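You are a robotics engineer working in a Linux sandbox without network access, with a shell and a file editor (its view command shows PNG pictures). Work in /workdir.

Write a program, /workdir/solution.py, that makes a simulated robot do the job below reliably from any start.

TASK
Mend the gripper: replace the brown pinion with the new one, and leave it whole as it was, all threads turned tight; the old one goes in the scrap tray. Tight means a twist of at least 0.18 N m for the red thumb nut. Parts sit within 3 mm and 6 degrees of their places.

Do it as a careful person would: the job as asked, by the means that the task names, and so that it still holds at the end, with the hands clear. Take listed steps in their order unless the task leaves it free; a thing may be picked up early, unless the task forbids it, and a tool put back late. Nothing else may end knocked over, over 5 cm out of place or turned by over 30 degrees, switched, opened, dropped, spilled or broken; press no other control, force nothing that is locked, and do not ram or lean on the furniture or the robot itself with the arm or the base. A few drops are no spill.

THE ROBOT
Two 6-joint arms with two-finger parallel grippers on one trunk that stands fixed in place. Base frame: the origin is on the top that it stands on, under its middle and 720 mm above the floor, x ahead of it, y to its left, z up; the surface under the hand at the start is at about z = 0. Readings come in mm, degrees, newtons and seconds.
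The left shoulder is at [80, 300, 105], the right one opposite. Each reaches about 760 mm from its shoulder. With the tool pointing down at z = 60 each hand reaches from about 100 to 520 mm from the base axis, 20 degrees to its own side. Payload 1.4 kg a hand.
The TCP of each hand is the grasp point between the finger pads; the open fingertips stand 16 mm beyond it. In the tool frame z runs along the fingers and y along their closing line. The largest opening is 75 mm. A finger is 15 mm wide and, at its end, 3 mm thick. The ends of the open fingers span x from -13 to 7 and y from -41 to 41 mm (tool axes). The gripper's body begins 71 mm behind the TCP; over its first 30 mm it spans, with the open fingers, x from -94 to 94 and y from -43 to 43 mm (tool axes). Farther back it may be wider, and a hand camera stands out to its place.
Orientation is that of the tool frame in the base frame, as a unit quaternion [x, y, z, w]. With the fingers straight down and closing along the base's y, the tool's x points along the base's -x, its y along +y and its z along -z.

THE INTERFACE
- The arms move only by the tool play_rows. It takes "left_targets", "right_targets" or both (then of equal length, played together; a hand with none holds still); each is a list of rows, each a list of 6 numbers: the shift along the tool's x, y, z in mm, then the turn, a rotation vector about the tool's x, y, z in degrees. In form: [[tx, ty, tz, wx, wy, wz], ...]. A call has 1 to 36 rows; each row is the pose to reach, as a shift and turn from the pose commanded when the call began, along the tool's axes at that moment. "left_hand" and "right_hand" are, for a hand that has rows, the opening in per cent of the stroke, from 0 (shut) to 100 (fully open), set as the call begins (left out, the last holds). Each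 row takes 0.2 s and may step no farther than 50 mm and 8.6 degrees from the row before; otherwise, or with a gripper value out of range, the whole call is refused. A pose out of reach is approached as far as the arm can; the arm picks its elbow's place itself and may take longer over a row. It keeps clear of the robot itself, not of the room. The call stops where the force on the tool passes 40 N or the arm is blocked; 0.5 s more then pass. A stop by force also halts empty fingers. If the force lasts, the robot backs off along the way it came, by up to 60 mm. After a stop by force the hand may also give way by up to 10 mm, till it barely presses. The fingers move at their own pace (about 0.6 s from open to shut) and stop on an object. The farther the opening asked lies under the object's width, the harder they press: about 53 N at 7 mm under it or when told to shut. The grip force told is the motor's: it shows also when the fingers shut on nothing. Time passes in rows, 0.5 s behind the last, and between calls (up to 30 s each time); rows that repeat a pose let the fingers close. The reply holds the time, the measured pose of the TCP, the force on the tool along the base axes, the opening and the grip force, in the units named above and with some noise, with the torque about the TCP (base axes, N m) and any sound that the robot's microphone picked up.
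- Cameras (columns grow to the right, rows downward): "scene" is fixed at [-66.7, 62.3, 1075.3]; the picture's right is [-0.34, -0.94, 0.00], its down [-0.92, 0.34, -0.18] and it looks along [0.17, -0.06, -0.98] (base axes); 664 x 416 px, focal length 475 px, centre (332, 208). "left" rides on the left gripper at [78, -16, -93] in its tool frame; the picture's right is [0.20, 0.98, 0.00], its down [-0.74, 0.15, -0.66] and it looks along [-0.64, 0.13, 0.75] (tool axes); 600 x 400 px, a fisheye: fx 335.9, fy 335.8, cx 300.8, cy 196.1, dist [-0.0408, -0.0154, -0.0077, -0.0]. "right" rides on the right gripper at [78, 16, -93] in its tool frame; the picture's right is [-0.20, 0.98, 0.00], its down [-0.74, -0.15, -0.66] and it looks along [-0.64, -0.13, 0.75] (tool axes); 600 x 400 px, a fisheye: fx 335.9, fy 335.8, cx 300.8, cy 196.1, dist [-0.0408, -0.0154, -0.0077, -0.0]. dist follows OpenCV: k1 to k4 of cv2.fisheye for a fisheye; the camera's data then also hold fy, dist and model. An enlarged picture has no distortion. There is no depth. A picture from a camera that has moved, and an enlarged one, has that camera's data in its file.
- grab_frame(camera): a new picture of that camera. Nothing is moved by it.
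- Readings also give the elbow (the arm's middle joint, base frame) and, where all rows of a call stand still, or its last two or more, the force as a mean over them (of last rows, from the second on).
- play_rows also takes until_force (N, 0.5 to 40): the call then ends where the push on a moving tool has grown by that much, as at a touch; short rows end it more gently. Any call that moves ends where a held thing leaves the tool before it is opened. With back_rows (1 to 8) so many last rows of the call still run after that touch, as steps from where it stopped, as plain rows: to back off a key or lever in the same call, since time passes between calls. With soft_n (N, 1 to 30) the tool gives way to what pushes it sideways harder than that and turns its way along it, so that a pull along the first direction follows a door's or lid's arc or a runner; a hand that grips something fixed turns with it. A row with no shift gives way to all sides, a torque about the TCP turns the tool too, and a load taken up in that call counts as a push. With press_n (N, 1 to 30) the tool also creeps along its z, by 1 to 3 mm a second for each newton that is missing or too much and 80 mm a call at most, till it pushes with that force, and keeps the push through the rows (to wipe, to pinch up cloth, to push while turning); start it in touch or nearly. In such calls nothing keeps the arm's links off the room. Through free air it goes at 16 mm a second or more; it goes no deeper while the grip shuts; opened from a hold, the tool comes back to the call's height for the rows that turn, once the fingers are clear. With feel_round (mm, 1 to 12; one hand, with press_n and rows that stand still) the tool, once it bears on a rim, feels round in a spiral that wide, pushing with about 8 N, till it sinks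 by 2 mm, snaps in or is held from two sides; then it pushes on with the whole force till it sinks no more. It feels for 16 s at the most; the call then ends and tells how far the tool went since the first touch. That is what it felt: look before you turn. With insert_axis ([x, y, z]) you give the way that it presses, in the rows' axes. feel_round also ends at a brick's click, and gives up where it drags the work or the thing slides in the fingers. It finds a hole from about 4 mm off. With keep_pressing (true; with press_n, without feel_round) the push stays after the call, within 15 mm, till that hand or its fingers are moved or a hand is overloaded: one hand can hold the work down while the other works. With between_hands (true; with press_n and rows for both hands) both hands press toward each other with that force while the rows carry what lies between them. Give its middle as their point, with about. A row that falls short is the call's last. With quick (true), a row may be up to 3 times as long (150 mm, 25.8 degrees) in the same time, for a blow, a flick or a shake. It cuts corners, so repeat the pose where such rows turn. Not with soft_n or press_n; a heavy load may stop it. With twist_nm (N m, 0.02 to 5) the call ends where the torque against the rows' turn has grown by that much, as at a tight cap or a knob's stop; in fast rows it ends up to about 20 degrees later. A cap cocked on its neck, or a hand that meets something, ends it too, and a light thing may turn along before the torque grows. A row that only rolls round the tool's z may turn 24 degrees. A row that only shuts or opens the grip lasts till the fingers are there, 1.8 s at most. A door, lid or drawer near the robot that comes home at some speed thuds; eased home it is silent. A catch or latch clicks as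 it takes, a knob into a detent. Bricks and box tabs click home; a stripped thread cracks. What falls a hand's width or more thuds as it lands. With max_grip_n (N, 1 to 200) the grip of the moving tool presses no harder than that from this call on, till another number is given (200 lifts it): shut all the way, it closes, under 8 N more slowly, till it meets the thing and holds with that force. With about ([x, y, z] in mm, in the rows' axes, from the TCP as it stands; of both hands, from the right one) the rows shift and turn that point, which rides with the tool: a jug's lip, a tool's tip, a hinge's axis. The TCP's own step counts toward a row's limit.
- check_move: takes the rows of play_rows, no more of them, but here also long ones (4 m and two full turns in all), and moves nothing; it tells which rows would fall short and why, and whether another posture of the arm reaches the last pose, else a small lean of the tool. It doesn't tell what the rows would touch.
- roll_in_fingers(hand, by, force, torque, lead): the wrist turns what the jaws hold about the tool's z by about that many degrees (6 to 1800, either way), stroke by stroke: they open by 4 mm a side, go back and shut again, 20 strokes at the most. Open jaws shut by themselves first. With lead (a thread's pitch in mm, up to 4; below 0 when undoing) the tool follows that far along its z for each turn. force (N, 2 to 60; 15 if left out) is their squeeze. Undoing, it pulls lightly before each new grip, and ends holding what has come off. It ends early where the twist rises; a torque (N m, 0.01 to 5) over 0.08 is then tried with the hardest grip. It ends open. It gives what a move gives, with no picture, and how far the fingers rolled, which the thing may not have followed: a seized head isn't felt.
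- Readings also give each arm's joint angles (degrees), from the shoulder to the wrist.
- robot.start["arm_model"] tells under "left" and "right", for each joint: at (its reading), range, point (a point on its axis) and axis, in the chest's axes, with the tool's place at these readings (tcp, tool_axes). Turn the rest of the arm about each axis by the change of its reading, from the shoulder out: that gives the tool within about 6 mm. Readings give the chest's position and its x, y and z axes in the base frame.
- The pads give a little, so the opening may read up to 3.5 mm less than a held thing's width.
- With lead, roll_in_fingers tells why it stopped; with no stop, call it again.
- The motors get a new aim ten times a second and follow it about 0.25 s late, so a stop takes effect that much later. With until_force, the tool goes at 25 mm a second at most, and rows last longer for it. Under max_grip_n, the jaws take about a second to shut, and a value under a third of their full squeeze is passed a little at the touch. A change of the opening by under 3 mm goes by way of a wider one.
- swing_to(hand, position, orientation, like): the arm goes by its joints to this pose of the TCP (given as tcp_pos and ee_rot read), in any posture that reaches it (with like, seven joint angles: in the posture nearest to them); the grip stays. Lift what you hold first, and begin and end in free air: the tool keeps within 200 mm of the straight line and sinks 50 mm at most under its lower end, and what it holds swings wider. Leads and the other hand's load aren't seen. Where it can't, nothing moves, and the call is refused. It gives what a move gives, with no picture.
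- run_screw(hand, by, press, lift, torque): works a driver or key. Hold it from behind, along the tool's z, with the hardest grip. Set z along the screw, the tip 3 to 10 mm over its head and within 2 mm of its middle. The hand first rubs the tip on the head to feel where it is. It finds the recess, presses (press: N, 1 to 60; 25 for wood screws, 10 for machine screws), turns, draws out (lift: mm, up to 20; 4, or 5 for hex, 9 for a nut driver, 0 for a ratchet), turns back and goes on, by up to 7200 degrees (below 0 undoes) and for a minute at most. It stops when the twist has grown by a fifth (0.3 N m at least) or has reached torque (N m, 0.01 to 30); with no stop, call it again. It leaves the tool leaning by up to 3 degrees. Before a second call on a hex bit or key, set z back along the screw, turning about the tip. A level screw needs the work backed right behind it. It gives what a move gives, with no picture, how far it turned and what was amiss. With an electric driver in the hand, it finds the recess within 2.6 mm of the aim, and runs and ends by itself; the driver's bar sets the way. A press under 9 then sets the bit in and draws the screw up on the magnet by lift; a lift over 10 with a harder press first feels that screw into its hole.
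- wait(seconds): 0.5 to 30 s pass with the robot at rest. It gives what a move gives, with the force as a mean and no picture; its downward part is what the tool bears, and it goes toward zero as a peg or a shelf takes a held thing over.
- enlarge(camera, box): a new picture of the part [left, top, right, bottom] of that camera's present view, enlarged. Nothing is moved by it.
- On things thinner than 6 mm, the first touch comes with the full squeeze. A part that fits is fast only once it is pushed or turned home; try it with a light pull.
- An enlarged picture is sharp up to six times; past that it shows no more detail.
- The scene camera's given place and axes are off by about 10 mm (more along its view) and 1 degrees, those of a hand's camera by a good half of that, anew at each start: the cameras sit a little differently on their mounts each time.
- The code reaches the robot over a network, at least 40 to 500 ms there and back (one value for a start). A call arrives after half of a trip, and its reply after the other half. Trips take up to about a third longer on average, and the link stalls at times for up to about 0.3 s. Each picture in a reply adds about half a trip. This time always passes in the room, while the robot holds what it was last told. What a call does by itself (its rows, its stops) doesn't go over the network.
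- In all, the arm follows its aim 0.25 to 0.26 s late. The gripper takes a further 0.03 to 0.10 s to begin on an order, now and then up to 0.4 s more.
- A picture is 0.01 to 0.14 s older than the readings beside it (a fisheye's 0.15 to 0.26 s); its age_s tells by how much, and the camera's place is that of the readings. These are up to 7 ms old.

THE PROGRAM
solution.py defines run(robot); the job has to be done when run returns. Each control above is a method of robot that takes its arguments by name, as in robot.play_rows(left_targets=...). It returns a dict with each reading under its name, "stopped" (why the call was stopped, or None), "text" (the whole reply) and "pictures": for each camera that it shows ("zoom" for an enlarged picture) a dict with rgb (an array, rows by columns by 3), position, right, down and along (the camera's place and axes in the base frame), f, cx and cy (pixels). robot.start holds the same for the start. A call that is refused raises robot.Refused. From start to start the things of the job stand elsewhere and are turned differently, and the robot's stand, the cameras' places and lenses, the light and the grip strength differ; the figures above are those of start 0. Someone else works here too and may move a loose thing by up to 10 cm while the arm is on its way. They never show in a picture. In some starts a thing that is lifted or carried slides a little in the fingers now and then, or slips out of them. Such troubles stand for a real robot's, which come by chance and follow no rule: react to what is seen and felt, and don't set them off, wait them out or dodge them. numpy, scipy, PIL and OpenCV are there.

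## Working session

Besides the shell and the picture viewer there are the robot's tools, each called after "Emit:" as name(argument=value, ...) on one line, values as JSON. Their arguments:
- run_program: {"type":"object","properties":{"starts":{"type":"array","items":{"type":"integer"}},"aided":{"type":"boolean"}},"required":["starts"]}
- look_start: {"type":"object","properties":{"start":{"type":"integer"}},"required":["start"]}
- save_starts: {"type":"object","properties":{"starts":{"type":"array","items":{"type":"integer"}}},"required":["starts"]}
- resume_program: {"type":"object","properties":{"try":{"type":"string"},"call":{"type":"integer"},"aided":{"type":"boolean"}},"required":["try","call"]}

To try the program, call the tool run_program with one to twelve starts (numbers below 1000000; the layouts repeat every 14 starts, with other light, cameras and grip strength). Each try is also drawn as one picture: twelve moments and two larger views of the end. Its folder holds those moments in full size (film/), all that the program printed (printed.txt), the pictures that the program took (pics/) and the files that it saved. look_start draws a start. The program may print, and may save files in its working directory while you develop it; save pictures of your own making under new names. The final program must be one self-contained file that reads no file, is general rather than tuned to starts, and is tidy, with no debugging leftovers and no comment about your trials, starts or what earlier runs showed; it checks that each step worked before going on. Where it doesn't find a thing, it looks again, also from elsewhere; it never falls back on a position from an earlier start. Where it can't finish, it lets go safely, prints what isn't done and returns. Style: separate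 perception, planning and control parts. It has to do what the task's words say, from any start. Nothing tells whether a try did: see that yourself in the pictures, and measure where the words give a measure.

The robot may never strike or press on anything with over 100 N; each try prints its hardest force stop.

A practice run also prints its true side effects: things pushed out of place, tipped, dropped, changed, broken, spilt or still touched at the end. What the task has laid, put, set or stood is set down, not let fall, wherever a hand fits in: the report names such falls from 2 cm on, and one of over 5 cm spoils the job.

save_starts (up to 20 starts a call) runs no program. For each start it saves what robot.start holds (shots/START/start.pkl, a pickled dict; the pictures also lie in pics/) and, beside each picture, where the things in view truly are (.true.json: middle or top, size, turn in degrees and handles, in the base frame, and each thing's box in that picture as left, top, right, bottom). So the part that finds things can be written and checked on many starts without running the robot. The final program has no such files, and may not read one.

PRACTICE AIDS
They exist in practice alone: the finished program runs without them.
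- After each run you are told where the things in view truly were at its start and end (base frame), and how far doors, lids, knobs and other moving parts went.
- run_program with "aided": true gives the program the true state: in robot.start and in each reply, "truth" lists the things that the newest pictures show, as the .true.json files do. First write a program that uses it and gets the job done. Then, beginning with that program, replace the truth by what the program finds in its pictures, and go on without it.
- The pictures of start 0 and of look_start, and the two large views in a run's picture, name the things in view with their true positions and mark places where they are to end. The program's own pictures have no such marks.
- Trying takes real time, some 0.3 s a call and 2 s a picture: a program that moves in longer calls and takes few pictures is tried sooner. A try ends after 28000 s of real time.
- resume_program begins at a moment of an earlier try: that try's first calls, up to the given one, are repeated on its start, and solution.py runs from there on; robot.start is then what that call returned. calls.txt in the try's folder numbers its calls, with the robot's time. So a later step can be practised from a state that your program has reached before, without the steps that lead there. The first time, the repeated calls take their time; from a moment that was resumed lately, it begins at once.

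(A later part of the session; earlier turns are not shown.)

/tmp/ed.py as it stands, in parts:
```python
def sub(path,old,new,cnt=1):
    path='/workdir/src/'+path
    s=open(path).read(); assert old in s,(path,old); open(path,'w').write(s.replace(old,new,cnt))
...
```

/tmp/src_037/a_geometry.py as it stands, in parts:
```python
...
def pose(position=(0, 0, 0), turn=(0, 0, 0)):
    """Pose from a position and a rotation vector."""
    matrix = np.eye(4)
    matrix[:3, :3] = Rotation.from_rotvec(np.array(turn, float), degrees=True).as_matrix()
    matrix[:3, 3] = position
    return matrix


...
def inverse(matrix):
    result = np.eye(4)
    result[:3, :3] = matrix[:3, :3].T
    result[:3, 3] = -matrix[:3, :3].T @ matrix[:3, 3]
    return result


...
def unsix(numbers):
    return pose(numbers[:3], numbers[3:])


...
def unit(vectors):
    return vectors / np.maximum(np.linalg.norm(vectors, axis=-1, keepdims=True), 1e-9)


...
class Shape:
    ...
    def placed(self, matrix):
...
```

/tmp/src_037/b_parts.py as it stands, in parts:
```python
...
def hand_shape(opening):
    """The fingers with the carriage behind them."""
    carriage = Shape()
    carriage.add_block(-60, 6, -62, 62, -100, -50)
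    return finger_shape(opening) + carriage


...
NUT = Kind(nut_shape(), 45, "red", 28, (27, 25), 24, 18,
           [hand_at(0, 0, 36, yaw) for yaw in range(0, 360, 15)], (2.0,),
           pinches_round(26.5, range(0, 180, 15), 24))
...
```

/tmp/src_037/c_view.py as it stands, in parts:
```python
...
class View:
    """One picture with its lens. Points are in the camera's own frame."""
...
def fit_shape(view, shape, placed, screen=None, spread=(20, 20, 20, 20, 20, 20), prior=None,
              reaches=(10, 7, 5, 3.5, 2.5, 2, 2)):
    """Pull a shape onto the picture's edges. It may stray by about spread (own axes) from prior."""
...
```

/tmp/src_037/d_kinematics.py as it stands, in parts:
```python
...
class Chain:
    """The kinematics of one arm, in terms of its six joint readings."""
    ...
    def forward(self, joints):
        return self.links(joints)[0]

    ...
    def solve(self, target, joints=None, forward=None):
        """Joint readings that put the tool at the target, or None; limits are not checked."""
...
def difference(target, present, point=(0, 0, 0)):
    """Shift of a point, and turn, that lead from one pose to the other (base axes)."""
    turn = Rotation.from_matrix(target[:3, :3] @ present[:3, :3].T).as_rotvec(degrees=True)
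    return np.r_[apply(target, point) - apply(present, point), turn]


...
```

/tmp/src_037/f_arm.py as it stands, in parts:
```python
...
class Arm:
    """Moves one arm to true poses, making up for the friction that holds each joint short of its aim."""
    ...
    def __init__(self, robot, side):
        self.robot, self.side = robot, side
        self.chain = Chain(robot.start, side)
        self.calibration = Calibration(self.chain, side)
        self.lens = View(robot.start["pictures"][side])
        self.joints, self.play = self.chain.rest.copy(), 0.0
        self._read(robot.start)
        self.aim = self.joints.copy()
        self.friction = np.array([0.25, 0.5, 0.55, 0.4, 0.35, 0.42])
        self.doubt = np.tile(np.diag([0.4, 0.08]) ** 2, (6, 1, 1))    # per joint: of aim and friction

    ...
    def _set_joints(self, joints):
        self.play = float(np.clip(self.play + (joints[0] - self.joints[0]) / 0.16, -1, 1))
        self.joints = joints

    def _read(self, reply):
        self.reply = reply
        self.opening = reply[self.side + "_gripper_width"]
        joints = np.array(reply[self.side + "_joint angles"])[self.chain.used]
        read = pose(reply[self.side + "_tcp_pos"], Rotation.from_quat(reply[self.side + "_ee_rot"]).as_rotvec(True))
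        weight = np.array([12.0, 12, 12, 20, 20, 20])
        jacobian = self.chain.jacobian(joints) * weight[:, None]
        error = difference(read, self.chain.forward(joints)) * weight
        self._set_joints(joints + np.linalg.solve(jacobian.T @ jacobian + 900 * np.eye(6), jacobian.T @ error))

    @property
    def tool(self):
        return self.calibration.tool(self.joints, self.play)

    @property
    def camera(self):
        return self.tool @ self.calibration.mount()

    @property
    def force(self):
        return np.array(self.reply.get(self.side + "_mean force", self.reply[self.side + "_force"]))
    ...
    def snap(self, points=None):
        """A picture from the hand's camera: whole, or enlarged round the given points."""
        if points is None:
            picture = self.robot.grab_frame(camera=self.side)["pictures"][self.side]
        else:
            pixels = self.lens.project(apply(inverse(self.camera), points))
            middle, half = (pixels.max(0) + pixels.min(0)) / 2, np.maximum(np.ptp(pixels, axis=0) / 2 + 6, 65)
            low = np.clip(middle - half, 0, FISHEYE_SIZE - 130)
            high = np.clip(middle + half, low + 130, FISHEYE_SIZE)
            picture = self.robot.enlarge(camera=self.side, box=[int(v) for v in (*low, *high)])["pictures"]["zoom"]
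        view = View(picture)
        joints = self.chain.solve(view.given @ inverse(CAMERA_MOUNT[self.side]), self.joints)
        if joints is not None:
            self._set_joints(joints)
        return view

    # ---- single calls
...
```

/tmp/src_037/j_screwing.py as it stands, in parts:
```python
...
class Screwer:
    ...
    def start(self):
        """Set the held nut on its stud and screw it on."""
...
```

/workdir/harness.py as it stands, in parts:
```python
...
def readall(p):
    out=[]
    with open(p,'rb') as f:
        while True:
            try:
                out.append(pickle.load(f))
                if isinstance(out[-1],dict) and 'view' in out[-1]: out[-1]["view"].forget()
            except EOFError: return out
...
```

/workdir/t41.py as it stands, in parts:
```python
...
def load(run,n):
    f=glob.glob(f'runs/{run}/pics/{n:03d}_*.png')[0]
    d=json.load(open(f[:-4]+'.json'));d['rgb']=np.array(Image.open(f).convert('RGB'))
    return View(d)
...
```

```bash
cd /workdir && sed -n 1,27p runs/039_start148/log.txt | cut -c1-260 | sed 's/  */ /g'; cat show.py; cat src/c_view.py | sed -n 95,243p
```

```text
 #1 check_move None ['every row is in reach']
 leaflet 1.02 390.0 -100.0 -14.0
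 #17 check_move None ['every row is in reach']
 #22 fingers s0.97 n146 
 surprise 5
 #26 fingers s0.77 n200 
 surprise 3
 #28 close gripper s0.70 n762 [-11.51 4.27 6.94 1.93 2.34 0.31]
 merit 0.70 colour 0.84
 surprise 1
 #29 check_move None ['every row is in reach']
 #31 close gripper s0.73 n873 [-2.37 -0.81 -1.24 0.31 0.24 0.34]
 merit 0.73 colour 0.80
 surprise 8
 #32 check_move None ['every row is in reach']
 #34 close gripper s0.69 n901 [ 4.22 -1.45 -0.11 0.21 -0.05 -0.09]
 merit 0.69 colour 0.85
 surprise 155
 #35 check_move None ['every row is in reach']
 #37 close gripper s0.75 n877 [-0.6 -3.33 -1.09 0.24 -0.62 -0.21]
 merit 0.75 colour 0.69
 surprise 112
cal [ -2.25 -0.37 -0.96 -0. -1.06 1.21 2.58 0.32 -0.78 1.02 0.02 0.34 11.01 3.51 -11.02 -0.3 0.23 0.02 128.38 -110.9 -44.84] friction [0.29 0.31 0.58 0.32 0.35 0.46]
 leaflet 1.07 375.0 -70.0 -14.0
 spot scrap tray 0.61 s0.73 n36 g0.67 [99.19 93.63 1.63]
 leaflet 1.07 375.0 -70.0 -14.0
== #37 t1622 real1879 cpu7 mem189 ready | body 142,-108,31 y-45; pini 142,-108,33 y-138; jaw 141,-92,52 y-45; jaw 141,-124,52 y135; cove 142,-108,53 y-45; nut 276,-127,16 y-117; nut 183,-149,69 y-120; pini 116,93,9 y-93; tray 119,92,14 y-108
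"show.py RUN n1 n2 ... : overlays of the traced views at these call numbers (a-b for ranges)"
from harness import *
from tools import *
import k_job
want=set()
for a in sys.argv[2:]:
    lo,_,hi=a.partition('-');want|=set(range(int(lo),int(hi or lo)+1))
by={}
with open(f'runs/{sys.argv[1]}/views.pkl','rb') as f:
    while True:
        try: d=pickle.load(f)
        except EOFError: break
        if d['n'] in want: by.setdefault(d['n'],[]).append(d)
ims=[];size=600 if len(by)<=2 else 400 if len(by)<=9 else 300
for n,L in by.items():
    im=overlay(L[0]['view'],[i for d in L for i in d['items']],hand_shape(L[0]['w']).placed(inverse(L[0]['mount'])),gain=1.4) if 0 else overlay(L[0]['view'],[i for d in L for i in d['items']],k_job.hand_shape(L[0]['w']).placed(inverse(L[0]['mount'])),gain=1.4,scale=size/600 if 0 else 1)
    k=size/max(im.shape[:2]);im=cv2.resize(im,None,fx=k,fy=k,interpolation=cv2.INTER_AREA);cv2.putText(im,'%d %s'%(n,L[0]['kind']),(4,14),0,.45,(255,255,0),1);ims.append(im)
sheet(ims,'/tmp/m.png',1200//size)
        if slack not in self._edge_maps:
            along_x, along_y = self.slopes(1.2)
            power = np.stack([((along_x * np.cos(angle) + along_y * np.sin(angle)) ** 2).sum(2)
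                              for angle in np.arange(8, dtype=np.float32) * np.float32(np.pi / 8)], 2)
            most = power.max(2, keepdims=True)
            maps = most / (most + 3.0 ** 2) * (power / (most + 1e-6)) ** 3
            disc = cv2.getStructuringElement(cv2.MORPH_ELLIPSE, (2 * slack + 1, 2 * slack + 1))
            maps = cv2.GaussianBlur(cv2.dilate(maps, disc), (0, 0), 0.6 * slack + 0.3)
            self._edge_maps[slack] = maps - 0.6 * maps.mean(2, keepdims=True)
        return self._edge_maps[slack]

    def edge_strength(self, pixels, normals, blur):
        """Contrast across the normals, averaged over a short stretch of edge; pixels is N x M x 2."""
        along = normals[:, None, ::-1] * (1, -1)
        total = 0
        for shift in (-2.0, 0.0, 2.0):
            spots = (pixels + along * shift).astype(np.float32)
            for slope, part in zip(self.slopes(blur), normals.T):
                total = total + cv2.remap(slope, spots, None, cv2.INTER_LINEAR) * part[:, None, None]
        return np.linalg.norm(total, axis=2) / 3


def open_edges(view, shape, placed, spacing=7.0):
    """Points and tangents along the edges that a shape turns to the camera, about spacing pixels apart."""
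    eye = inverse(placed)[:3, 3]
    scale = view.focal[0] / np.linalg.norm(shape.corners.mean(0) - eye)
    points, tangents = shape.points(*shape.samples(eye, spacing / scale))
    keep = ~shape.hides(eye, points)
    return points[keep], tangents[keep]


def visible_edges(view, shape, placed, screen=None):
    """Those of them that are in the picture; screen is what stands before the shape."""
    points, tangents = open_edges(view, shape, placed)
    seen = apply(placed, points)
    keep = view.contains(view.project(seen), 3) & (seen[:, 2] > 5)
    if screen is not None:
        keep &= ~screen.hides(np.zeros(3), seen, grow=0.6)
    return points[keep], tangents[keep]


def edge_normals(view, placed, points, tangents):
    pixels = view.project(apply(placed, points))
    along = unit(view.project(apply(placed, points + 0.1 * tangents)) - pixels)
    return pixels, along[:, ::-1] * (1, -1)


def contour(view, shape, placed, screen):
    """The edges at which a shape stands out against what is behind it, as a shape of their own."""
    points, tangents = visible_edges(view, shape, placed, screen)
    pixels, normals = edge_normals(view, placed, points, tangents)
    eye = inverse(placed)[:3, 3]
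    sides = [shape.hides(eye, apply(inverse(placed), 1000 * view.rays(pixels + normals * gap))) for gap in (-5, 5)]
    points, tangents = points[sides[0] != sides[1]], tangents[sides[0] != sides[1]]
    half = tangents * 3.5 * np.linalg.norm(eye) / view.focal[0]
    result = Shape()
    result.add_edges(points - half, points + half, unit(eye - points), unit(eye - points))
    result.corners = shape.corners
    return result


def edge_candidates(view, pixels, normals, reach, blur):
    """Offsets and strengths of the best three picture edges along each normal."""
    steps = np.arange(-np.ceil(reach) - 1, np.ceil(reach) + 2)
    strength = view.edge_strength(pixels[:, None] + normals[:, None] * steps[:, None], normals, blur)
    left, middle, right = strength[:, :-2], strength[:, 1:-1], strength[:, 2:]
    peak = np.where((middle >= left) & (middle > right), middle, 0.0)
    offset = steps[1:-1] + 0.5 * (left - right) / np.minimum(left - 2 * middle + right, -1e-6) * (peak > 0)
    best = np.argsort(-peak, axis=1)[:, :3]
    return np.take_along_axis(offset, best, 1), np.take_along_axis(peak, best, 1)


def edge_pull(view, pixels, normals, reach, blur):
    """How far along its normal each sample's edge lies, and how much that counts."""
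    offset, strength = edge_candidates(view, pixels, normals, reach, blur)
    trust = strength ** 2 / (strength ** 2 + 2.5 ** 2) * np.sqrt(strength / (strength[:, :1] + 1e-6))
    trust = trust * np.clip(1 - (offset / (reach + 0.5)) ** 2, 0, 1) ** 2
    best = np.argmax(trust, axis=1)[:, None]
    return np.take_along_axis(offset, best, 1)[:, 0], np.take_along_axis(trust, best, 1)[:, 0]


class Fit:
    """A shape's pose in the camera's frame, how well its edges were met and how sure the pose is."""

    def __init__(self, placed, score, count, information):
        self.placed, self.score, self.count, self.information = placed, score, count, information


def fit_shape(view, shape, placed, screen=None, spread=(20, 20, 20, 20, 20, 20), prior=None,
              reaches=(10, 7, 5, 3.5, 2.5, 2, 2)):
    """Pull a shape onto the picture's edges. It may stray by about spread (own axes) from prior."""
    prior = placed if prior is None else prior
    stiffness = np.diag(1 / np.asarray(spread, float) ** 2)
    nudges = [unsix(row * 0.01) for row in np.eye(6)]
    score, count, information = 0.0, 0, np.zeros((6, 6))
    for reach in reaches:
        points, tangents = visible_edges(view, shape, placed, screen)
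        count = len(points)
        if count < 8:
            return Fit(placed, 0.0, count, np.zeros((6, 6)))
        for _ in range(2):
            pixels, normals = edge_normals(view, placed, points, tangents)
            offset, trust = edge_pull(view, pixels, normals, reach, 2.0 if reach > 6 else 1.2)
            jacobian = np.stack([((view.project(apply(placed @ nudge, points)) - pixels) * normals).sum(1)
                                 for nudge in nudges], axis=1) / 0.01
            stray, step = six(inverse(prior) @ placed), np.zeros(6)
            for _ in range(4):
                weight = trust / (1 + ((offset - jacobian @ step) / (0.3 * reach)) ** 2) / (0.75 * reach) ** 2
                information = jacobian.T @ (jacobian * weight[:, None])
                step = np.linalg.solve(information + stiffness, jacobian.T @ (weight * offset) - stiffness @ stray)
            placed = placed @ unsix(step)
        score = float(trust.mean())
    loose = shape.play * view.focal[0] / np.median(np.linalg.norm(apply(placed, points), axis=1))
    if loose > reaches[-1]:
        score = float(edge_pull(view, pixels, normals, loose, 1.2)[1].mean())
    return Fit(placed, score, count, information)


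def search_shape(view, shape, placed, screen, span, yaws, most=4):
    """The likeliest poses of a shape within span of placed, in its own xy plane, at the given turns."""
    pixel = np.linalg.norm(apply(placed, shape.corners.mean(0))) / view.focal[0]
    step = max(span / 11, 3 * pixel)
    marks = np.arange(-np.ceil(span / step), np.ceil(span / step) + 1) * step
    shifts = np.stack(np.meshgrid(marks, marks, [0.0]), -1).reshape(-1, 3)
    maps = view.edge_maps(int(np.clip(round(0.5 * step / pixel), 2, 9)))
    found = []
    for yaw in yaws:
        turned = placed @ flat(yaw=yaw)
        points, tangents = visible_edges(view, shape, turned, screen)
        if len(points) < 8:
            continue
        every = len(points) // 200 + 1
        points, tangents = points[::every], tangents[::every]
        normals = edge_normals(view, turned, points, tangents)[1]
        direction = np.round(np.arctan2(normals[:, 1], normals[:, 0]) * 8 / np.pi).astype(int) % 8
        pixels = view.project(apply(turned, points) + (shifts @ placed[:3, :3].T)[:, None])
        columns, rows = np.clip(np.round(pixels).astype(int), 0, view.size - 1).transpose(2, 0, 1)
        scores = (maps[rows, columns, direction] * view.contains(pixels)).mean(1)
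        grid = scores.reshape(len(marks), -1).astype(np.float32)
        peaks = np.flatnonzero(grid == cv2.dilate(grid, np.ones((3, 3), np.uint8)))
        found += [(scores[i], *shifts[i, :2], yaw) for i in peaks[np.argsort(-scores[peaks])[:most]]]
    return [placed @ flat(x, y, 0, yaw) for _, x, y, yaw in sorted(found, reverse=True)[:most]]


def locate_shape(view, shape, placed, screen=None, span=6.0, yaws=(0,), spread=(8, 8, 3, 2, 2, 8)):
    """Search for a shape round a pose, and fit it."""
    fits = [fit_shape(view, shape, guess, screen, spread)
            for guess in [placed] + search_shape(view, shape, placed, screen, span, yaws)]
    return max(fits, key=lambda fit: fit.score * min(fit.count / 30, 1))
```

```bash
cd /workdir && python show.py 039_start148 22 26 45 53 58 62
```

```text
(no output)
```

View /tmp/m.png

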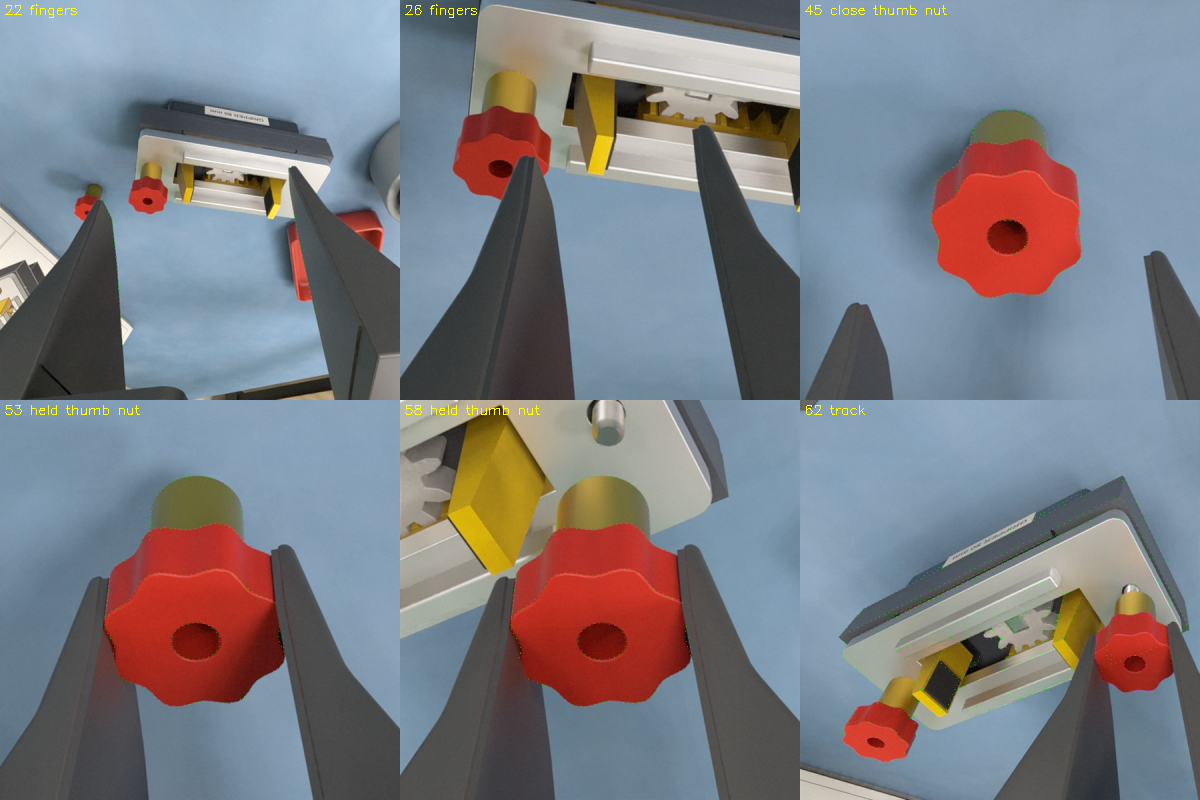

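```bash
cd /workdir && cat > t44.py <<'EOF'
from t41 import *
D=readall('runs/039_start148/views.pkl')
for d in D:
    if d['n'] not in (45,53,62,97) or 'nut' not in d['kind']: continue
    v=d['view'];P=d['items'][0][1];M=d['mount']
    print(d['n'],d['kind'],'f',v.focal,'w',d['w'],'cam dist %.1f'%np.linalg.norm(P[:3,3]),'in hand',(M@P)[:3,3],'world',(d['camera']@P)[:3,3])
    for name,mm in (('cal',M),('nom',CAMERA_MOUNT['right'])):
        sc=hand_shape(d['w']+1).placed(inverse(mm))
        for dz in (-6,0,4,8):
            G=pose(unit(P[:3,3])*dz)@P
            f=fit_shape(v,NUT.shape,G,sc,(3,3,3,3,3,6))
            f2=fit_shape(v,NUT.shape,f.placed,sc,(30,30,30,30,30,60),reaches=(2,2,2))
            print('   ',name,dz,'s%.2f n%d dist %.1f'%(f.score,f.count,np.linalg.norm(f.placed[:3,3])),'free s%.2f %.1f'%(f2.score,np.linalg.norm(f2.placed[:3,3])),(M@f2.placed)[:3,3],(M@f2.placed)[:2,2]*57.3)
EOF
python t44.py; sed -n 1,94p src/c_view.py
```

```text
45 close thumb nut f [1451.9 1451.9] w 42.0 cam dist 189.4 in hand [ 2.33 -0.07 63.21] world [ 261.73 -128.19    1.4 ]
    cal -6 s0.88 n203 dist 189.3 free s0.88 189.4 [ 2.33 -0.07 63.21] [ 0.19 -0.07]
    cal 0 s0.88 n203 dist 189.4 free s0.88 189.4 [ 2.33 -0.07 63.21] [ 0.19 -0.07]
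    cal 4 s0.89 n203 dist 189.4 free s0.88 189.4 [ 2.33 -0.07 63.21] [ 0.19 -0.07]
    cal 8 s0.88 n203 dist 189.4 free s0.88 189.4 [ 2.33 -0.07 63.21] [ 0.19 -0.07]
    nom -6 s0.88 n203 dist 189.3 free s0.88 189.4 [ 2.33 -0.07 63.21] [ 0.19 -0.07]
    nom 0 s0.88 n203 dist 189.4 free s0.88 189.4 [ 2.33 -0.07 63.21] [ 0.19 -0.07]
    nom 4 s0.89 n203 dist 189.4 free s0.88 189.4 [ 2.33 -0.07 63.21] [ 0.19 -0.07]
    nom 8 s0.88 n203 dist 189.4 free s0.88 189.4 [ 2.33 -0.07 63.21] [ 0.19 -0.07]
53 held thumb nut f [1492.2 1492.2] w 24.0 cam dist 163.3 in hand [ 2.13  0.23 33.01] world [ 263.3  -125.01   18.68]
    cal -6 s0.78 n235 dist 163.3 free s0.78 163.3 [ 2.15  0.23 32.98] [-0.27 -0.21]
    cal 0 s0.78 n236 dist 163.3 free s0.78 163.3 [ 2.15  0.23 32.98] [-0.27 -0.21]
    cal 4 s0.78 n236 dist 163.3 free s0.78 163.3 [ 2.15  0.23 32.98] [-0.27 -0.21]
    cal 8 s0.78 n235 dist 163.3 free s0.78 163.3 [ 2.15  0.23 32.98] [-0.27 -0.21]
    nom -6 s0.76 n211 dist 163.3 free s0.76 163.4 [ 2.1   0.23 33.05] [-0.3  -0.19]
    nom 0 s0.76 n211 dist 163.4 free s0.76 163.4 [ 2.11  0.23 33.05] [-0.3  -0.19]
    nom 4 s0.76 n211 dist 163.4 free s0.76 163.4 [ 2.11  0.23 33.05] [-0.3  -0.19]
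    nom 8 s0.76 n212 dist 163.4 free s0.76 163.4 [ 2.11  0.23 33.05] [-0.3  -0.19]
62 held thumb nut f [655.8 655.8] w 23.6 cam dist 163.6 in hand [ 1.95  0.14 33.19] world [ 89.36 -67.27  62.42]
    cal -6 s0.89 n100 dist 163.4 free s0.91 163.6 [ 1.96  0.13 33.18] [-0.17 -0.01]
    cal 0 s0.90 n98 dist 163.6 free s0.90 163.6 [ 1.95  0.13 33.18] [-0.17 -0.01]
    cal 4 s0.89 n100 dist 163.7 free s0.90 163.6 [ 1.96  0.13 33.18] [-0.17 -0.01]
    cal 8 s0.89 n99 dist 163.9 free s0.91 163.6 [ 1.95  0.13 33.18] [-0.17 -0.01]
    nom -6 s0.83 n93 dist 163.4 free s0.83 163.7 [ 1.9   0.12 33.26] [-0.18  0.02]
    nom 0 s0.83 n92 dist 163.6 free s0.83 163.7 [ 1.91  0.12 33.25] [-0.18  0.02]
    nom 4 s0.83 n91 dist 163.9 free s0.83 163.7 [ 1.9   0.12 33.26] [-0.18  0.02]
    nom 8 s0.82 n91 dist 164.1 free s0.83 163.7 [ 1.9   0.12 33.25] [-0.18  0.02]
97 held thumb nut f [653.5 653.5] w 23.5 cam dist 163.5 in hand [ 2.02 -0.01 33.16] world [ 89.32 -68.31  62.51]
    cal -6 s0.89 n98 dist 163.2 free s0.87 163.5 [ 2.02 -0.03 33.17] [-0.34  0.4 ]
    cal 0 s0.87 n98 dist 163.5 free s0.87 163.5 [ 2.02 -0.03 33.17] [-0.34  0.4 ]
    cal 4 s0.87 n98 dist 163.7 free s0.87 163.5 [ 2.02 -0.03 33.17] [-0.34  0.4 ]
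    cal 8 s0.87 n97 dist 163.8 free s0.87 163.5 [ 2.02 -0.03 33.17] [-0.34  0.4 ]
    nom -6 s0.80 n93 dist 163.3 free s0.80 163.6 [ 1.99 -0.03 33.2 ] [-0.35  0.4 ]
    nom 0 s0.79 n90 dist 163.5 free s0.79 163.5 [ 2.01 -0.03 33.19] [-0.35  0.39]
    nom 4 s0.80 n90 dist 163.7 free s0.79 163.5 [ 2.01 -0.03 33.19] [-0.35  0.39]
    nom 8 s0.54 n87 dist 171.3 free s0.53 171.3 [-1.66 -1.17 39.96] [-1.81  0.17]
from b_parts import *  # DEV


# =============================================================================
# Perception: pictures and the fitting of shapes to them
# =============================================================================

# Bounds of log(red / green), of log(blue / green) and of the brightness.
COLOURS = {"bench": ((-0.7, -0.14), (0.07, 0.45), (42, 999)), "red": ((0.65, 9), (-9, 9), (25, 999)),
           "yellow": ((0.05, 0.5), (-9, -0.95), (40, 999)), "brown": ((0.1, 0.62), (-0.95, -0.35), (25, 999)),
           "white": ((-0.14, 0.2), (-0.3, 0.08), (105, 999)), "grey": ((-0.16, 0.2), (-0.3, 0.25), (0, 999)),
           "dark": ((-0.16, 0.2), (-0.3, 0.25), (0, 85)), "light": ((-0.16, 0.2), (-0.3, 0.25), (92, 999)),
           "sheen": ((-0.6, -0.16), (-0.3, 0.04), (45, 999))}


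class View:
    """One picture with its lens. Points are in the camera's own frame."""

    def __init__(self, picture):
        self.rgb = np.ascontiguousarray(picture["rgb"], np.uint8)
        self.size = np.array(self.rgb.shape[1::-1])
        self.focal = np.array([picture["f"], picture.get("fy", picture["f"])], float)
        self.centre = np.array([picture["cx"], picture["cy"]], float) - 0.5
        self.dist = np.array(picture["dist"], float) if picture.get("model") == "fisheye" else None
        self.given = np.eye(4)
        axes = np.array([picture["right"], picture["down"], picture["along"]], float).T
        self.given[:3, :3] = Rotation.from_matrix(axes).as_matrix()
        self.given[:3, 3] = picture["position"]
        self.forget()

    def forget(self):
        """Drop the working copies of the picture."""
        self._slopes, self._edge_maps, self._masks = {}, {}, {}

    def _bend(self, angle):
        return angle * (1 + sum(k * angle ** (2 * i + 2) for i, k in enumerate(self.dist)))

    def project(self, points):
        points = np.asarray(points, float)
        if self.dist is None:
            plane = points[..., :2] / np.maximum(points[..., 2:], 1e-3)
        else:
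            radius = np.maximum(np.linalg.norm(points[..., :2], axis=-1, keepdims=True), 1e-9)
            plane = points[..., :2] / radius * self._bend(np.minimum(np.arctan2(radius, points[..., 2:]), 1.3))
        return plane * self.focal + self.centre

    def rays(self, pixels):
        plane = (np.asarray(pixels, float) - self.centre) / self.focal
        if self.dist is None:
            return unit(np.concatenate([plane, np.ones_like(plane[..., :1])], -1))
        radius = np.maximum(np.linalg.norm(plane, axis=-1, keepdims=True), 1e-9)
        table = np.linspace(0, 1.3, 400)
        angle = np.interp(radius, self._bend(table), table)
        return np.concatenate([plane / radius * np.sin(angle), np.cos(angle)], -1)

    def contains(self, pixels, margin=0):
        return ((pixels >= margin) & (pixels <= self.size - 1 - margin)).all(-1)

    def mask(self, colour):
        """Which pixels have a colour."""
        if colour not in self._masks:
            red, green, blue = cv2.split(cv2.GaussianBlur(self.rgb.astype(np.float32), (0, 0), 0.8) + 4)
            measures = np.log(red / green), np.log(blue / green), (red + green + blue) / 3
            mask = np.all([(least < measure) & (measure < most)
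                           for measure, (least, most) in zip(measures, COLOURS[colour])], 0)
            if colour == "bench" and mask.any():
                mask &= measures[2] > 0.45 * np.median(measures[2][mask])
            self._masks[colour] = mask
        return self._masks[colour]

    def shows(self, colour, points):
        """At which of these points the picture has a colour."""
        pixels = self.project(points)
        columns, rows = np.clip(np.round(pixels).astype(int), 0, self.size - 1).T
        return self.mask(colour)[rows, columns] & self.contains(pixels) & (points[:, 2] > 0)

    def stencil(self, colours):
        """The same view, showing only where the picture has these colours and where the bench's."""
        layers = np.any([self.mask(colour) for colour in colours], 0), self.mask(colours[-1]), self.mask("bench")
        result = copy.copy(self)
        result.rgb = (np.dstack(layers) * (20, 30, 50) + 100).astype(np.uint8)
        result.forget()
        return result

    def slopes(self, blur):
        """Colour gradients along x and y, raised where the picture is dark."""
        if blur not in self._slopes:
            image = cv2.GaussianBlur(self.rgb.astype(np.float32), (0, 0), blur)
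            gain = blur / np.sqrt(cv2.blur(image.mean(2), (25, 25)) + 8)[..., None]
            self._slopes[blur] = [cv2.Sobel(image, cv2.CV_32F, 1 - i, i) * gain for i in (0, 1)]
        return self._slopes[blur]

    def edge_maps(self, slack):
        """For eight directions, how clear an edge across that direction lies within slack pixels."""
```

```bash
cd /workdir && cat > t45.py <<'EOF'
from t41 import *
def tcp(s,side): return pose(s[side+"_tcp_pos"], Rotation.from_quat(s[side+"_ee_rot"]).as_rotvec(True))
for n in sorted(map(int,os.listdir('shots'))):
    s=pickle.load(open(f'shots/{n}/start.pkl','rb'));out=[]
    for side in ('left','right'):
        v=View(s['pictures'][side]);ch=Chain(s,side)
        out+=[six(inverse(tcp(s,side))@v.given@inverse(CAMERA_MOUNT[side])),np.abs(difference(tcp(s,side),ch.forward(ch.rest))).max().round(2)]
    print(n,*out)
C={c[0]:c for c in readall('runs/039_start148/calls.pkl')}
s=pickle.load(open('shots/148/start.pkl','rb'));ch=Chain(s,'right')
for d in readall('runs/039_start148/views.pkl'):
    if d['n'] in (22,28,45,53,62):
        r=C[d['n']-1][3]
        if 'right_tcp_pos' not in r: continue
        j=np.array(r['right_joint angles'])[ch.used]
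        print(d['n'],six(inverse(tcp(r,'right'))@d['view'].given@inverse(CAMERA_MOUNT['right'])),difference(tcp(r,'right'),ch.forward(j)),j,d['joints'],list(C[d['n']][3]))
EOF
python t45.py
```

```text
0 [-0.21  0.27  0.32 -0.17  0.02  0.05] 0.2 [-0.03  0.41 -0.39 -0.27 -0.1  -0.1 ] 0.2
1 [-0.04  0.14  0.02  0.01 -0.01  0.04] 0.2 [-0.17  0.2   0.11 -0.1  -0.18 -0.22] 0.1
2 [ 0.33 -0.26 -0.    0.07  0.02  0.03] 0.2 [-0.02  0.28 -0.12 -0.14  0.07 -0.05] 0.2
3 [-0.09  0.16 -0.27 -0.19  0.05  0.15] 0.2 [-0.03  0.05  0.08 -0.19 -0.1  -0.13] 0.3
4 [ 0.27 -0.08  0.14  0.11  0.12  0.23] 0.1 [-0.05 -0.03  0.02 -0.01  0.09  0.04] 0.2
5 [-0.06 -0.53  0.19  0.04 -0.05  0.2 ] 0.1 [-0.32 -0.14 -0.1  -0.02 -0.16  0.03] 0.1
6 [-0.36 -0.47 -0.05 -0.06  0.01  0.17] 0.2 [-0.44  0.31 -0.04 -0.03 -0.16  0.02] 0.1
7 [ 0.33  0.25 -0.2  -0.    0.03  0.03] 0.4 [-0.13  0.45  0.13 -0.07 -0.02  0.02] 0.3
8 [-0.32  0.06  0.02  0.05 -0.06  0.05] 0.2 [-0.06 -0.09 -0.32 -0.1  -0.11 -0.13] 0.2
9 [ 0.13 -0.39 -0.2   0.03  0.08  0.04] 0.2 [-0.07  0.29  0.15 -0.02  0.02 -0.09] 0.2
10 [-0.54  0.22  0.3  -0.04 -0.02  0.08] 0.3 [ 0.08  0.25 -0.02 -0.02  0.   -0.14] 0.4
11 [ 0.22 -0.74 -0.03  0.06 -0.09 -0.03] 0.07 [-0.3  -0.29 -0.09 -0.04 -0.01 -0.11] 0.2
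12 [ 0.15 -0.75 -0.28  0.04 -0.1   0.11] 0.3 [-0.31  0.59 -0.17 -0.06 -0.1  -0.09] 0.2
13 [ 0.05 -0.22  0.14 -0.02  0.    0.11] 0.1 [ 0.14 -0.05  0.22  0.02 -0.07 -0.06] 0.1
148 [-0.09 -0.22  0.02  0.01  0.02  0.07] 0.2 [-3.69 -0.46  3.94 -0.17 -0.03 -0.09] 0.2
22 [-4.   -0.56  4.17 -0.07 -0.16 -0.06] [-0.15 -0.18  0.07 -0.04  0.01 -0.01] [ 67.7 -28.7 114.8  84.6  90.4   0. ] [ 67.45 -28.1  115.32  83.36  90.3   -0.3 ] ['stopped', 'text', '1.63 times; it has an f, cx and cy of its own', 'truth']
28 [-3.99 -0.83  3.93 -0.02 -0.18 -0.02] [-0.38  0.01  0.28  0.01  0.08  0.02] [ 67.  -27.9 115.1  82.5  90.5  -0.6] [ 66.73 -27.27 115.46  81.34  90.35  -0.89] ['stopped', 'text', '2.02 times; it has an f, cx and cy of its own', 'truth']
45 [-3.68 -0.6   4.03 -0.12 -0.13 -0.13] [-0.42  0.15 -0.18 -0.07  0.07 -0.03] [ 40.8  11.8 104.5  62.6  89.1  -6.4] [ 40.8   12.74 104.31  61.84  88.97  -6.5 ] ['stopped', 'text', '4.32 times; it has an f, cx and cy of its own', 'truth']
53 [-3.71 -0.4   4.18 -0.12 -0.06 -0.07] [ 0.18 -0.12  0.44  0.04 -0.11 -0.14] [ 41.   11.8 107.4  58.9  88.9  -6.4] [ 40.93  12.69 107.13  58.12  88.81  -6.41] ['stopped', 'text', '4.44 times; it has an f, cx and cy of its own', 'truth']
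62 [-3.63 -0.43  3.83 -0.04 -0.04 -0.11] [-0.07  0.32  0.21  0.14  0.01 -0.04] [ 74.1  -1.1 110.6  67.7  88.7  44.3] [ 73.53  -0.57 110.89  66.71  88.62  43.67] ['stopped', 'text', '1.95 times; it has an f, cx and cy of its own', 'truth']
62 [-3.63 -0.43  3.83 -0.04 -0.04 -0.11] [-0.07  0.32  0.21  0.14  0.01 -0.04] [ 74.1  -1.1 110.6  67.7  88.7  44.3] [ 73.53  -0.57 110.89  66.71  88.62  43.67] ['stopped', 'text', '1.95 times; it has an f, cx and cy of its own', 'truth']
```

Emit:
save_starts(starts=[110,112,114,116,122,123,124,128,136,141,142,143,144,145,146,147,149,150,151,152])

```text
shots/110: start.pkl, pics/000_scene.true.json, pics/000_right.true.json, pics/000_left.true.json
shots/112: start.pkl, pics/000_scene.true.json, pics/000_right.true.json, pics/000_left.true.json
shots/114: start.pkl, pics/000_scene.true.json, pics/000_right.true.json, pics/000_left.true.json
shots/116: start.pkl, pics/000_scene.true.json, pics/000_right.true.json, pics/000_left.true.json
shots/122: start.pkl, pics/000_scene.true.json, pics/000_right.true.json, pics/000_left.true.json
shots/123: start.pkl, pics/000_scene.true.json, pics/000_right.true.json, pics/000_left.true.json
shots/124: start.pkl, pics/000_scene.true.json, pics/000_right.true.json, pics/000_left.true.json
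shots/128: start.pkl, pics/000_scene.true.json, pics/000_right.true.json, pics/000_left.true.json
shots/136: start.pkl, pics/000_scene.true.json, pics/000_right.true.json, pics/000_left.true.json
shots/141: start.pkl, pics/000_scene.true.json, pics/000_right.true.json, pics/000_left.true.json
shots/142: start.pkl, pics/000_scene.true.json, pics/000_right.true.json, pics/000_left.true.json
shots/143: start.pkl, pics/000_scene.true.json, pics/000_right.true.json, pics/000_left.true.json
shots/144: start.pkl, pics/000_scene.true.json, pics/000_right.true.json, pics/000_left.true.json
shots/145: start.pkl, pics/000_scene.true.json, pics/000_right.true.json, pics/000_left.true.json
shots/146: start.pkl, pics/000_scene.true.json, pics/000_right.true.json, pics/000_left.true.json
shots/147: start.pkl, pics/000_scene.true.json, pics/000_right.true.json, pics/000_left.true.json
shots/149: start.pkl, pics/000_scene.true.json, pics/000_right.true.json, pics/000_left.true.json
shots/150: start.pkl, pics/000_scene.true.json, pics/000_right.true.json, pics/000_left.true.json
shots/151: start.pkl, pics/000_scene.true.json, pics/000_right.true.json, pics/000_left.true.json
shots/152: start.pkl, pics/000_scene.true.json, pics/000_right.true.json, pics/000_left.true.json
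```

```bash
cd /workdir && python t45.py | sed -n 15,35p; grep -n "CAMERA_MOUNT" src/*.py
```

```text
110 [ 0.26 -0.33  0.01  0.08  0.04  0.12] 0.2 [-0.24  0.13  0.06 -0.03 -0.   -0.08] 0.3
112 [-0.16 -0.39 -0.15 -0.07 -0.06  0.19] 0.1 [ 1.52  0.38  1.26 -0.04 -0.14 -0.03] 0.1
114 [-3.42  0.31  3.57  0.12  0.03  0.08] 0.2 [ 0.03  0.08 -0.1  -0.06 -0.02 -0.01] 0.2
116 [ 0.33 -0.13  0.1  -0.02  0.02  0.13] 0.2 [-0.92 -0.32  0.71 -0.04  0.01 -0.07] 0.2
122 [-0.37 -0.21 -0.3  -0.05 -0.1   0.11] 0.2 [-0.37  0.   -0.16 -0.03 -0.1  -0.09] 0.2
123 [-0.17  0.1  -0.07 -0.03 -0.01  0.05] 0.2 [ 0.24  0.09  0.03  0.01 -0.06 -0.03] 0.3
124 [ 0.02  0.14  0.18  0.06 -0.05  0.09] 0.1 [-0.45  0.31 -0.22 -0.06 -0.07 -0.1 ] 0.3
128 [ 0.36 -0.25  0.24 -0.11  0.04  0.04] 0.2 [-0.5   0.06  0.59 -0.08  0.09 -0.04] 0.1
136 [-0.1  -0.02  0.17 -0.   -0.06  0.06] 0.3 [ 0.06  0.16 -0.25  0.02 -0.02 -0.12] 0.2
141 [ 0.06 -0.23 -0.08 -0.03  0.07  0.13] 0.2 [-0.07  0.24 -0.21 -0.06 -0.02 -0.05] 0.1
142 [-0.11 -0.18  0.18  0.03 -0.01  0.04] 0.2 [-0.37 -0.16 -0.19 -0.07 -0.08 -0.04] 0.2
143 [-0.06 -0.54 -0.19 -0.01 -0.01  0.09] 0.2 [-0.23 -0.01 -0.07 -0.01 -0.09 -0.16] 0.3
144 [ 0.05 -0.31  0.11  0.08  0.03  0.13] 0.1 [-0.08  0.02 -0.13 -0.06 -0.04 -0.08] 0.1
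145 [ 0.01 -0.13 -0.12  0.05  0.02  0.04] 0.2 [-0.27  0.24 -0.13 -0.02  0.01 -0.11] 0.2
146 [ 0.14 -0.04 -0.22  0.02  0.06  0.04] 0.3 [ 0.08  0.62 -0.15  0.06 -0.01 -0.1 ] 0.3
147 [-0.33 -0.38  0.08  0.07  0.    0.03] 0.2 [-0.48  0.37  0.06 -0.02 -0.06 -0.09] 0.2
148 [-0.09 -0.22  0.02  0.01  0.02  0.07] 0.2 [-3.69 -0.46  3.94 -0.17 -0.03 -0.09] 0.2
149 [-0.4  -0.49  0.    0.06  0.01  0.08] 0.2 [-0.24 -0.14 -0.01  0.02 -0.09 -0.05] 0.3
150 [-0.16 -0.22  0.12  0.01 -0.03  0.11] 0.4 [-0.23  0.25 -0.37  0.04 -0.03 -0.06] 0.3
151 [-0.24  0.24  0.12 -0.1  -0.   -0.05] 0.2 [ 0.14  0.25 -0.03 -0.17 -0.04 -0.14] 0.1
152 [ 0.18  0.02  0.14  0.03 -0.    0.15] 0.3 [-0.2  -0.13  0.02  0.04 -0.04 -0.05] 0.2
src/d_kinematics.py:9:CAMERA_MOUNT = {"left": unsix([77.44, -16.01, -93.68, -34.356, -27.953, 74.608]),
src/d_kinematics.py:118:        return unsix((self.state if state is None else state)[self.MOUNT]) @ CAMERA_MOUNT[self.side]
src/f_arm.py:85:        joints = self.chain.solve(view.given @ inverse(CAMERA_MOUNT[self.side]), self.joints)
src/i_handling.py:419:        aside = pose((0, -62 * np.sign(CAMERA_MOUNT[arm.side][1, 3]) * (part.kind is COVER), 0))
```

```bash
cd /workdir && cat /tmp/ed.py && python - <<'EOF'
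import sys;sys.path.insert(0,'/tmp')
from ed import *
sub('f_arm.py','''        self._read(robot.start)
        self.aim = self.joints.copy()
''','''        self._read(robot.start)
        self.mounts = []    # how the pictures' data place the camera on the tool, relative to the usual mount
        self.aim = self.joints.copy()
''')
sub('f_arm.py','''        read = pose(reply[self.side + "_tcp_pos"], Rotation.from_quat(reply[self.side + "_ee_rot"]).as_rotvec(True))
        weight = np.array([12.0, 12, 12, 20, 20, 20])
        jacobian = self.chain.jacobian(joints) * weight[:, None]
        error = difference(read, self.chain.forward(joints)) * weight
        self._set_joints(joints + np.linalg.solve(jacobian.T @ jacobian + 900 * np.eye(6), jacobian.T @ error))
''','''        read = pose(reply[self.side + "_tcp_pos"], Rotation.from_quat(reply[self.side + "_ee_rot"]).as_rotvec(True))
        weight = np.array([12.0, 12, 12, 20, 20, 20])
        jacobian = self.chain.jacobian(joints) * weight[:, None]
        error = difference(read, self.chain.forward(joints)) * weight
        self._set_joints(joints + np.linalg.solve(jacobian.T @ jacobian + 900 * np.eye(6), jacobian.T @ error))
        self.told = self.chain.forward(self.joints)
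''')
sub('f_arm.py','''        view = View(picture)
        joints = self.chain.solve(view.given @ inverse(CAMERA_MOUNT[self.side]), self.joints)
        if joints is not None:
            self._set_joints(joints)
        return view
''','''        view = View(picture)
        self._read_picture(view)
        return view
''')
sub('f_arm.py','''    @property
    def tool(self):
''','''    def _read_picture(self, view):
        """The camera's place tells the joints more finely than their readings do, once its given mount is known."""
        tool = view.given @ inverse(CAMERA_MOUNT[self.side])
        if len(self.mounts) < 25:
            self.mounts.append(six(inverse(self.told) @ tool))
        joints = self.chain.solve(tool @ inverse(unsix(np.median(self.mounts, axis=0))), self.joints)
        if joints is not None:
            self._set_joints(joints)

    @property
    def tool(self):
''')
EOF
cat > t46.py <<'EOF'
"spread of the per-picture mount samples"
from t41 import *
for run,st in (('039_start148',148),('036_start112',112),('036_start116',116),('036_start122',122),('036_start114',114)):
    C={c[0]:c for c in readall(f'runs/{run}/calls.pkl')}
    s=pickle.load(open(f'shots/{st}/start.pkl','rb'));M={'left':[],'right':[]};seen=set()
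    arms={k:Arm(type('R',(),{'start':s}),k) for k in M}
    with open(f'runs/{run}/views.pkl','rb') as f:
        for i in range(70):
            try: d=pickle.load(f)
            except EOFError: break
            if d['n'] in seen or d['n']-1 not in C or 'time' not in C[d['n']-1][3]: continue
            seen.add(d['n']);a=arms[d['side']];a._read(C[d['n']-1][3])
            M[d['side']].append(six(inverse(a.told)@d['view'].given@inverse(CAMERA_MOUNT[a.side])))
    for k,m in M.items():
        if m: print(run,k,len(m),'median7',np.median(m[:7],0),'25',np.median(m[:25],0),'all',np.median(m,0),'sd',np.std(m,0))
EOF
python t46.py
```

```text
def sub(path,old,new,cnt=1):
    path='/workdir/src/'+path
    s=open(path).read(); assert old in s,(path,old); open(path,'w').write(s.replace(old,new,cnt))
def between(path,a,b,new):
    path='/workdir/src/'+path
    s=open(path).read(); i=s.index(a); j=s.index(b,i) if b else len(s); open(path,'w').write(s[:i]+new+s[j:])
039_start148 right 30 median7 [-3.71 -0.75  3.9  -0.04 -0.01 -0.06] 25 [-3.76 -0.53  3.99 -0.08 -0.07 -0.04] all [-3.82 -0.53  4.   -0.08 -0.08 -0.04] sd [0.19 0.19 0.15 0.04 0.04 0.03]
036_start112 left 6 median7 [ 0.08 -0.4   0.09 -0.    0.05  0.12] 25 [ 0.08 -0.4   0.09 -0.    0.05  0.12] all [ 0.08 -0.4   0.09 -0.    0.05  0.12] sd [0.19 0.2  0.04 0.06 0.04 0.04]
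036_start112 right 55 median7 [ 1.5   0.44  1.52 -0.05 -0.07 -0.02] 25 [ 1.69  0.32  1.47 -0.02 -0.07 -0.02] all [ 1.69  0.36  1.47 -0.02 -0.07 -0.02] sd [0.2  0.16 0.16 0.05 0.06 0.04]
036_start116 right 57 median7 [-0.82 -0.06  0.67 -0.08 -0.05 -0.04] 25 [-0.82 -0.07  0.63 -0.05 -0.05 -0.03] all [-0.74 -0.06  0.67 -0.05 -0.05 -0.02] sd [0.16 0.15 0.12 0.02 0.03 0.03]
036_start122 right 58 median7 [-0.3  -0.08 -0.08 -0.09 -0.02 -0.04] 25 [-0.16  0.17 -0.05 -0.09 -0.03 -0.03] all [-0.09  0.19 -0.02 -0.09 -0.05 -0.03] sd [0.19 0.17 0.17 0.04 0.06 0.04]
036_start114 right 57 median7 [-0.21  0.02 -0.16 -0.01 -0.08 -0.06] 25 [-0.1   0.02 -0.09  0.03 -0.04 -0.04] all [-0.11  0.05 -0.07  0.01 -0.04 -0.04] sd [0.19 0.22 0.17 0.06 0.06 0.04]
```

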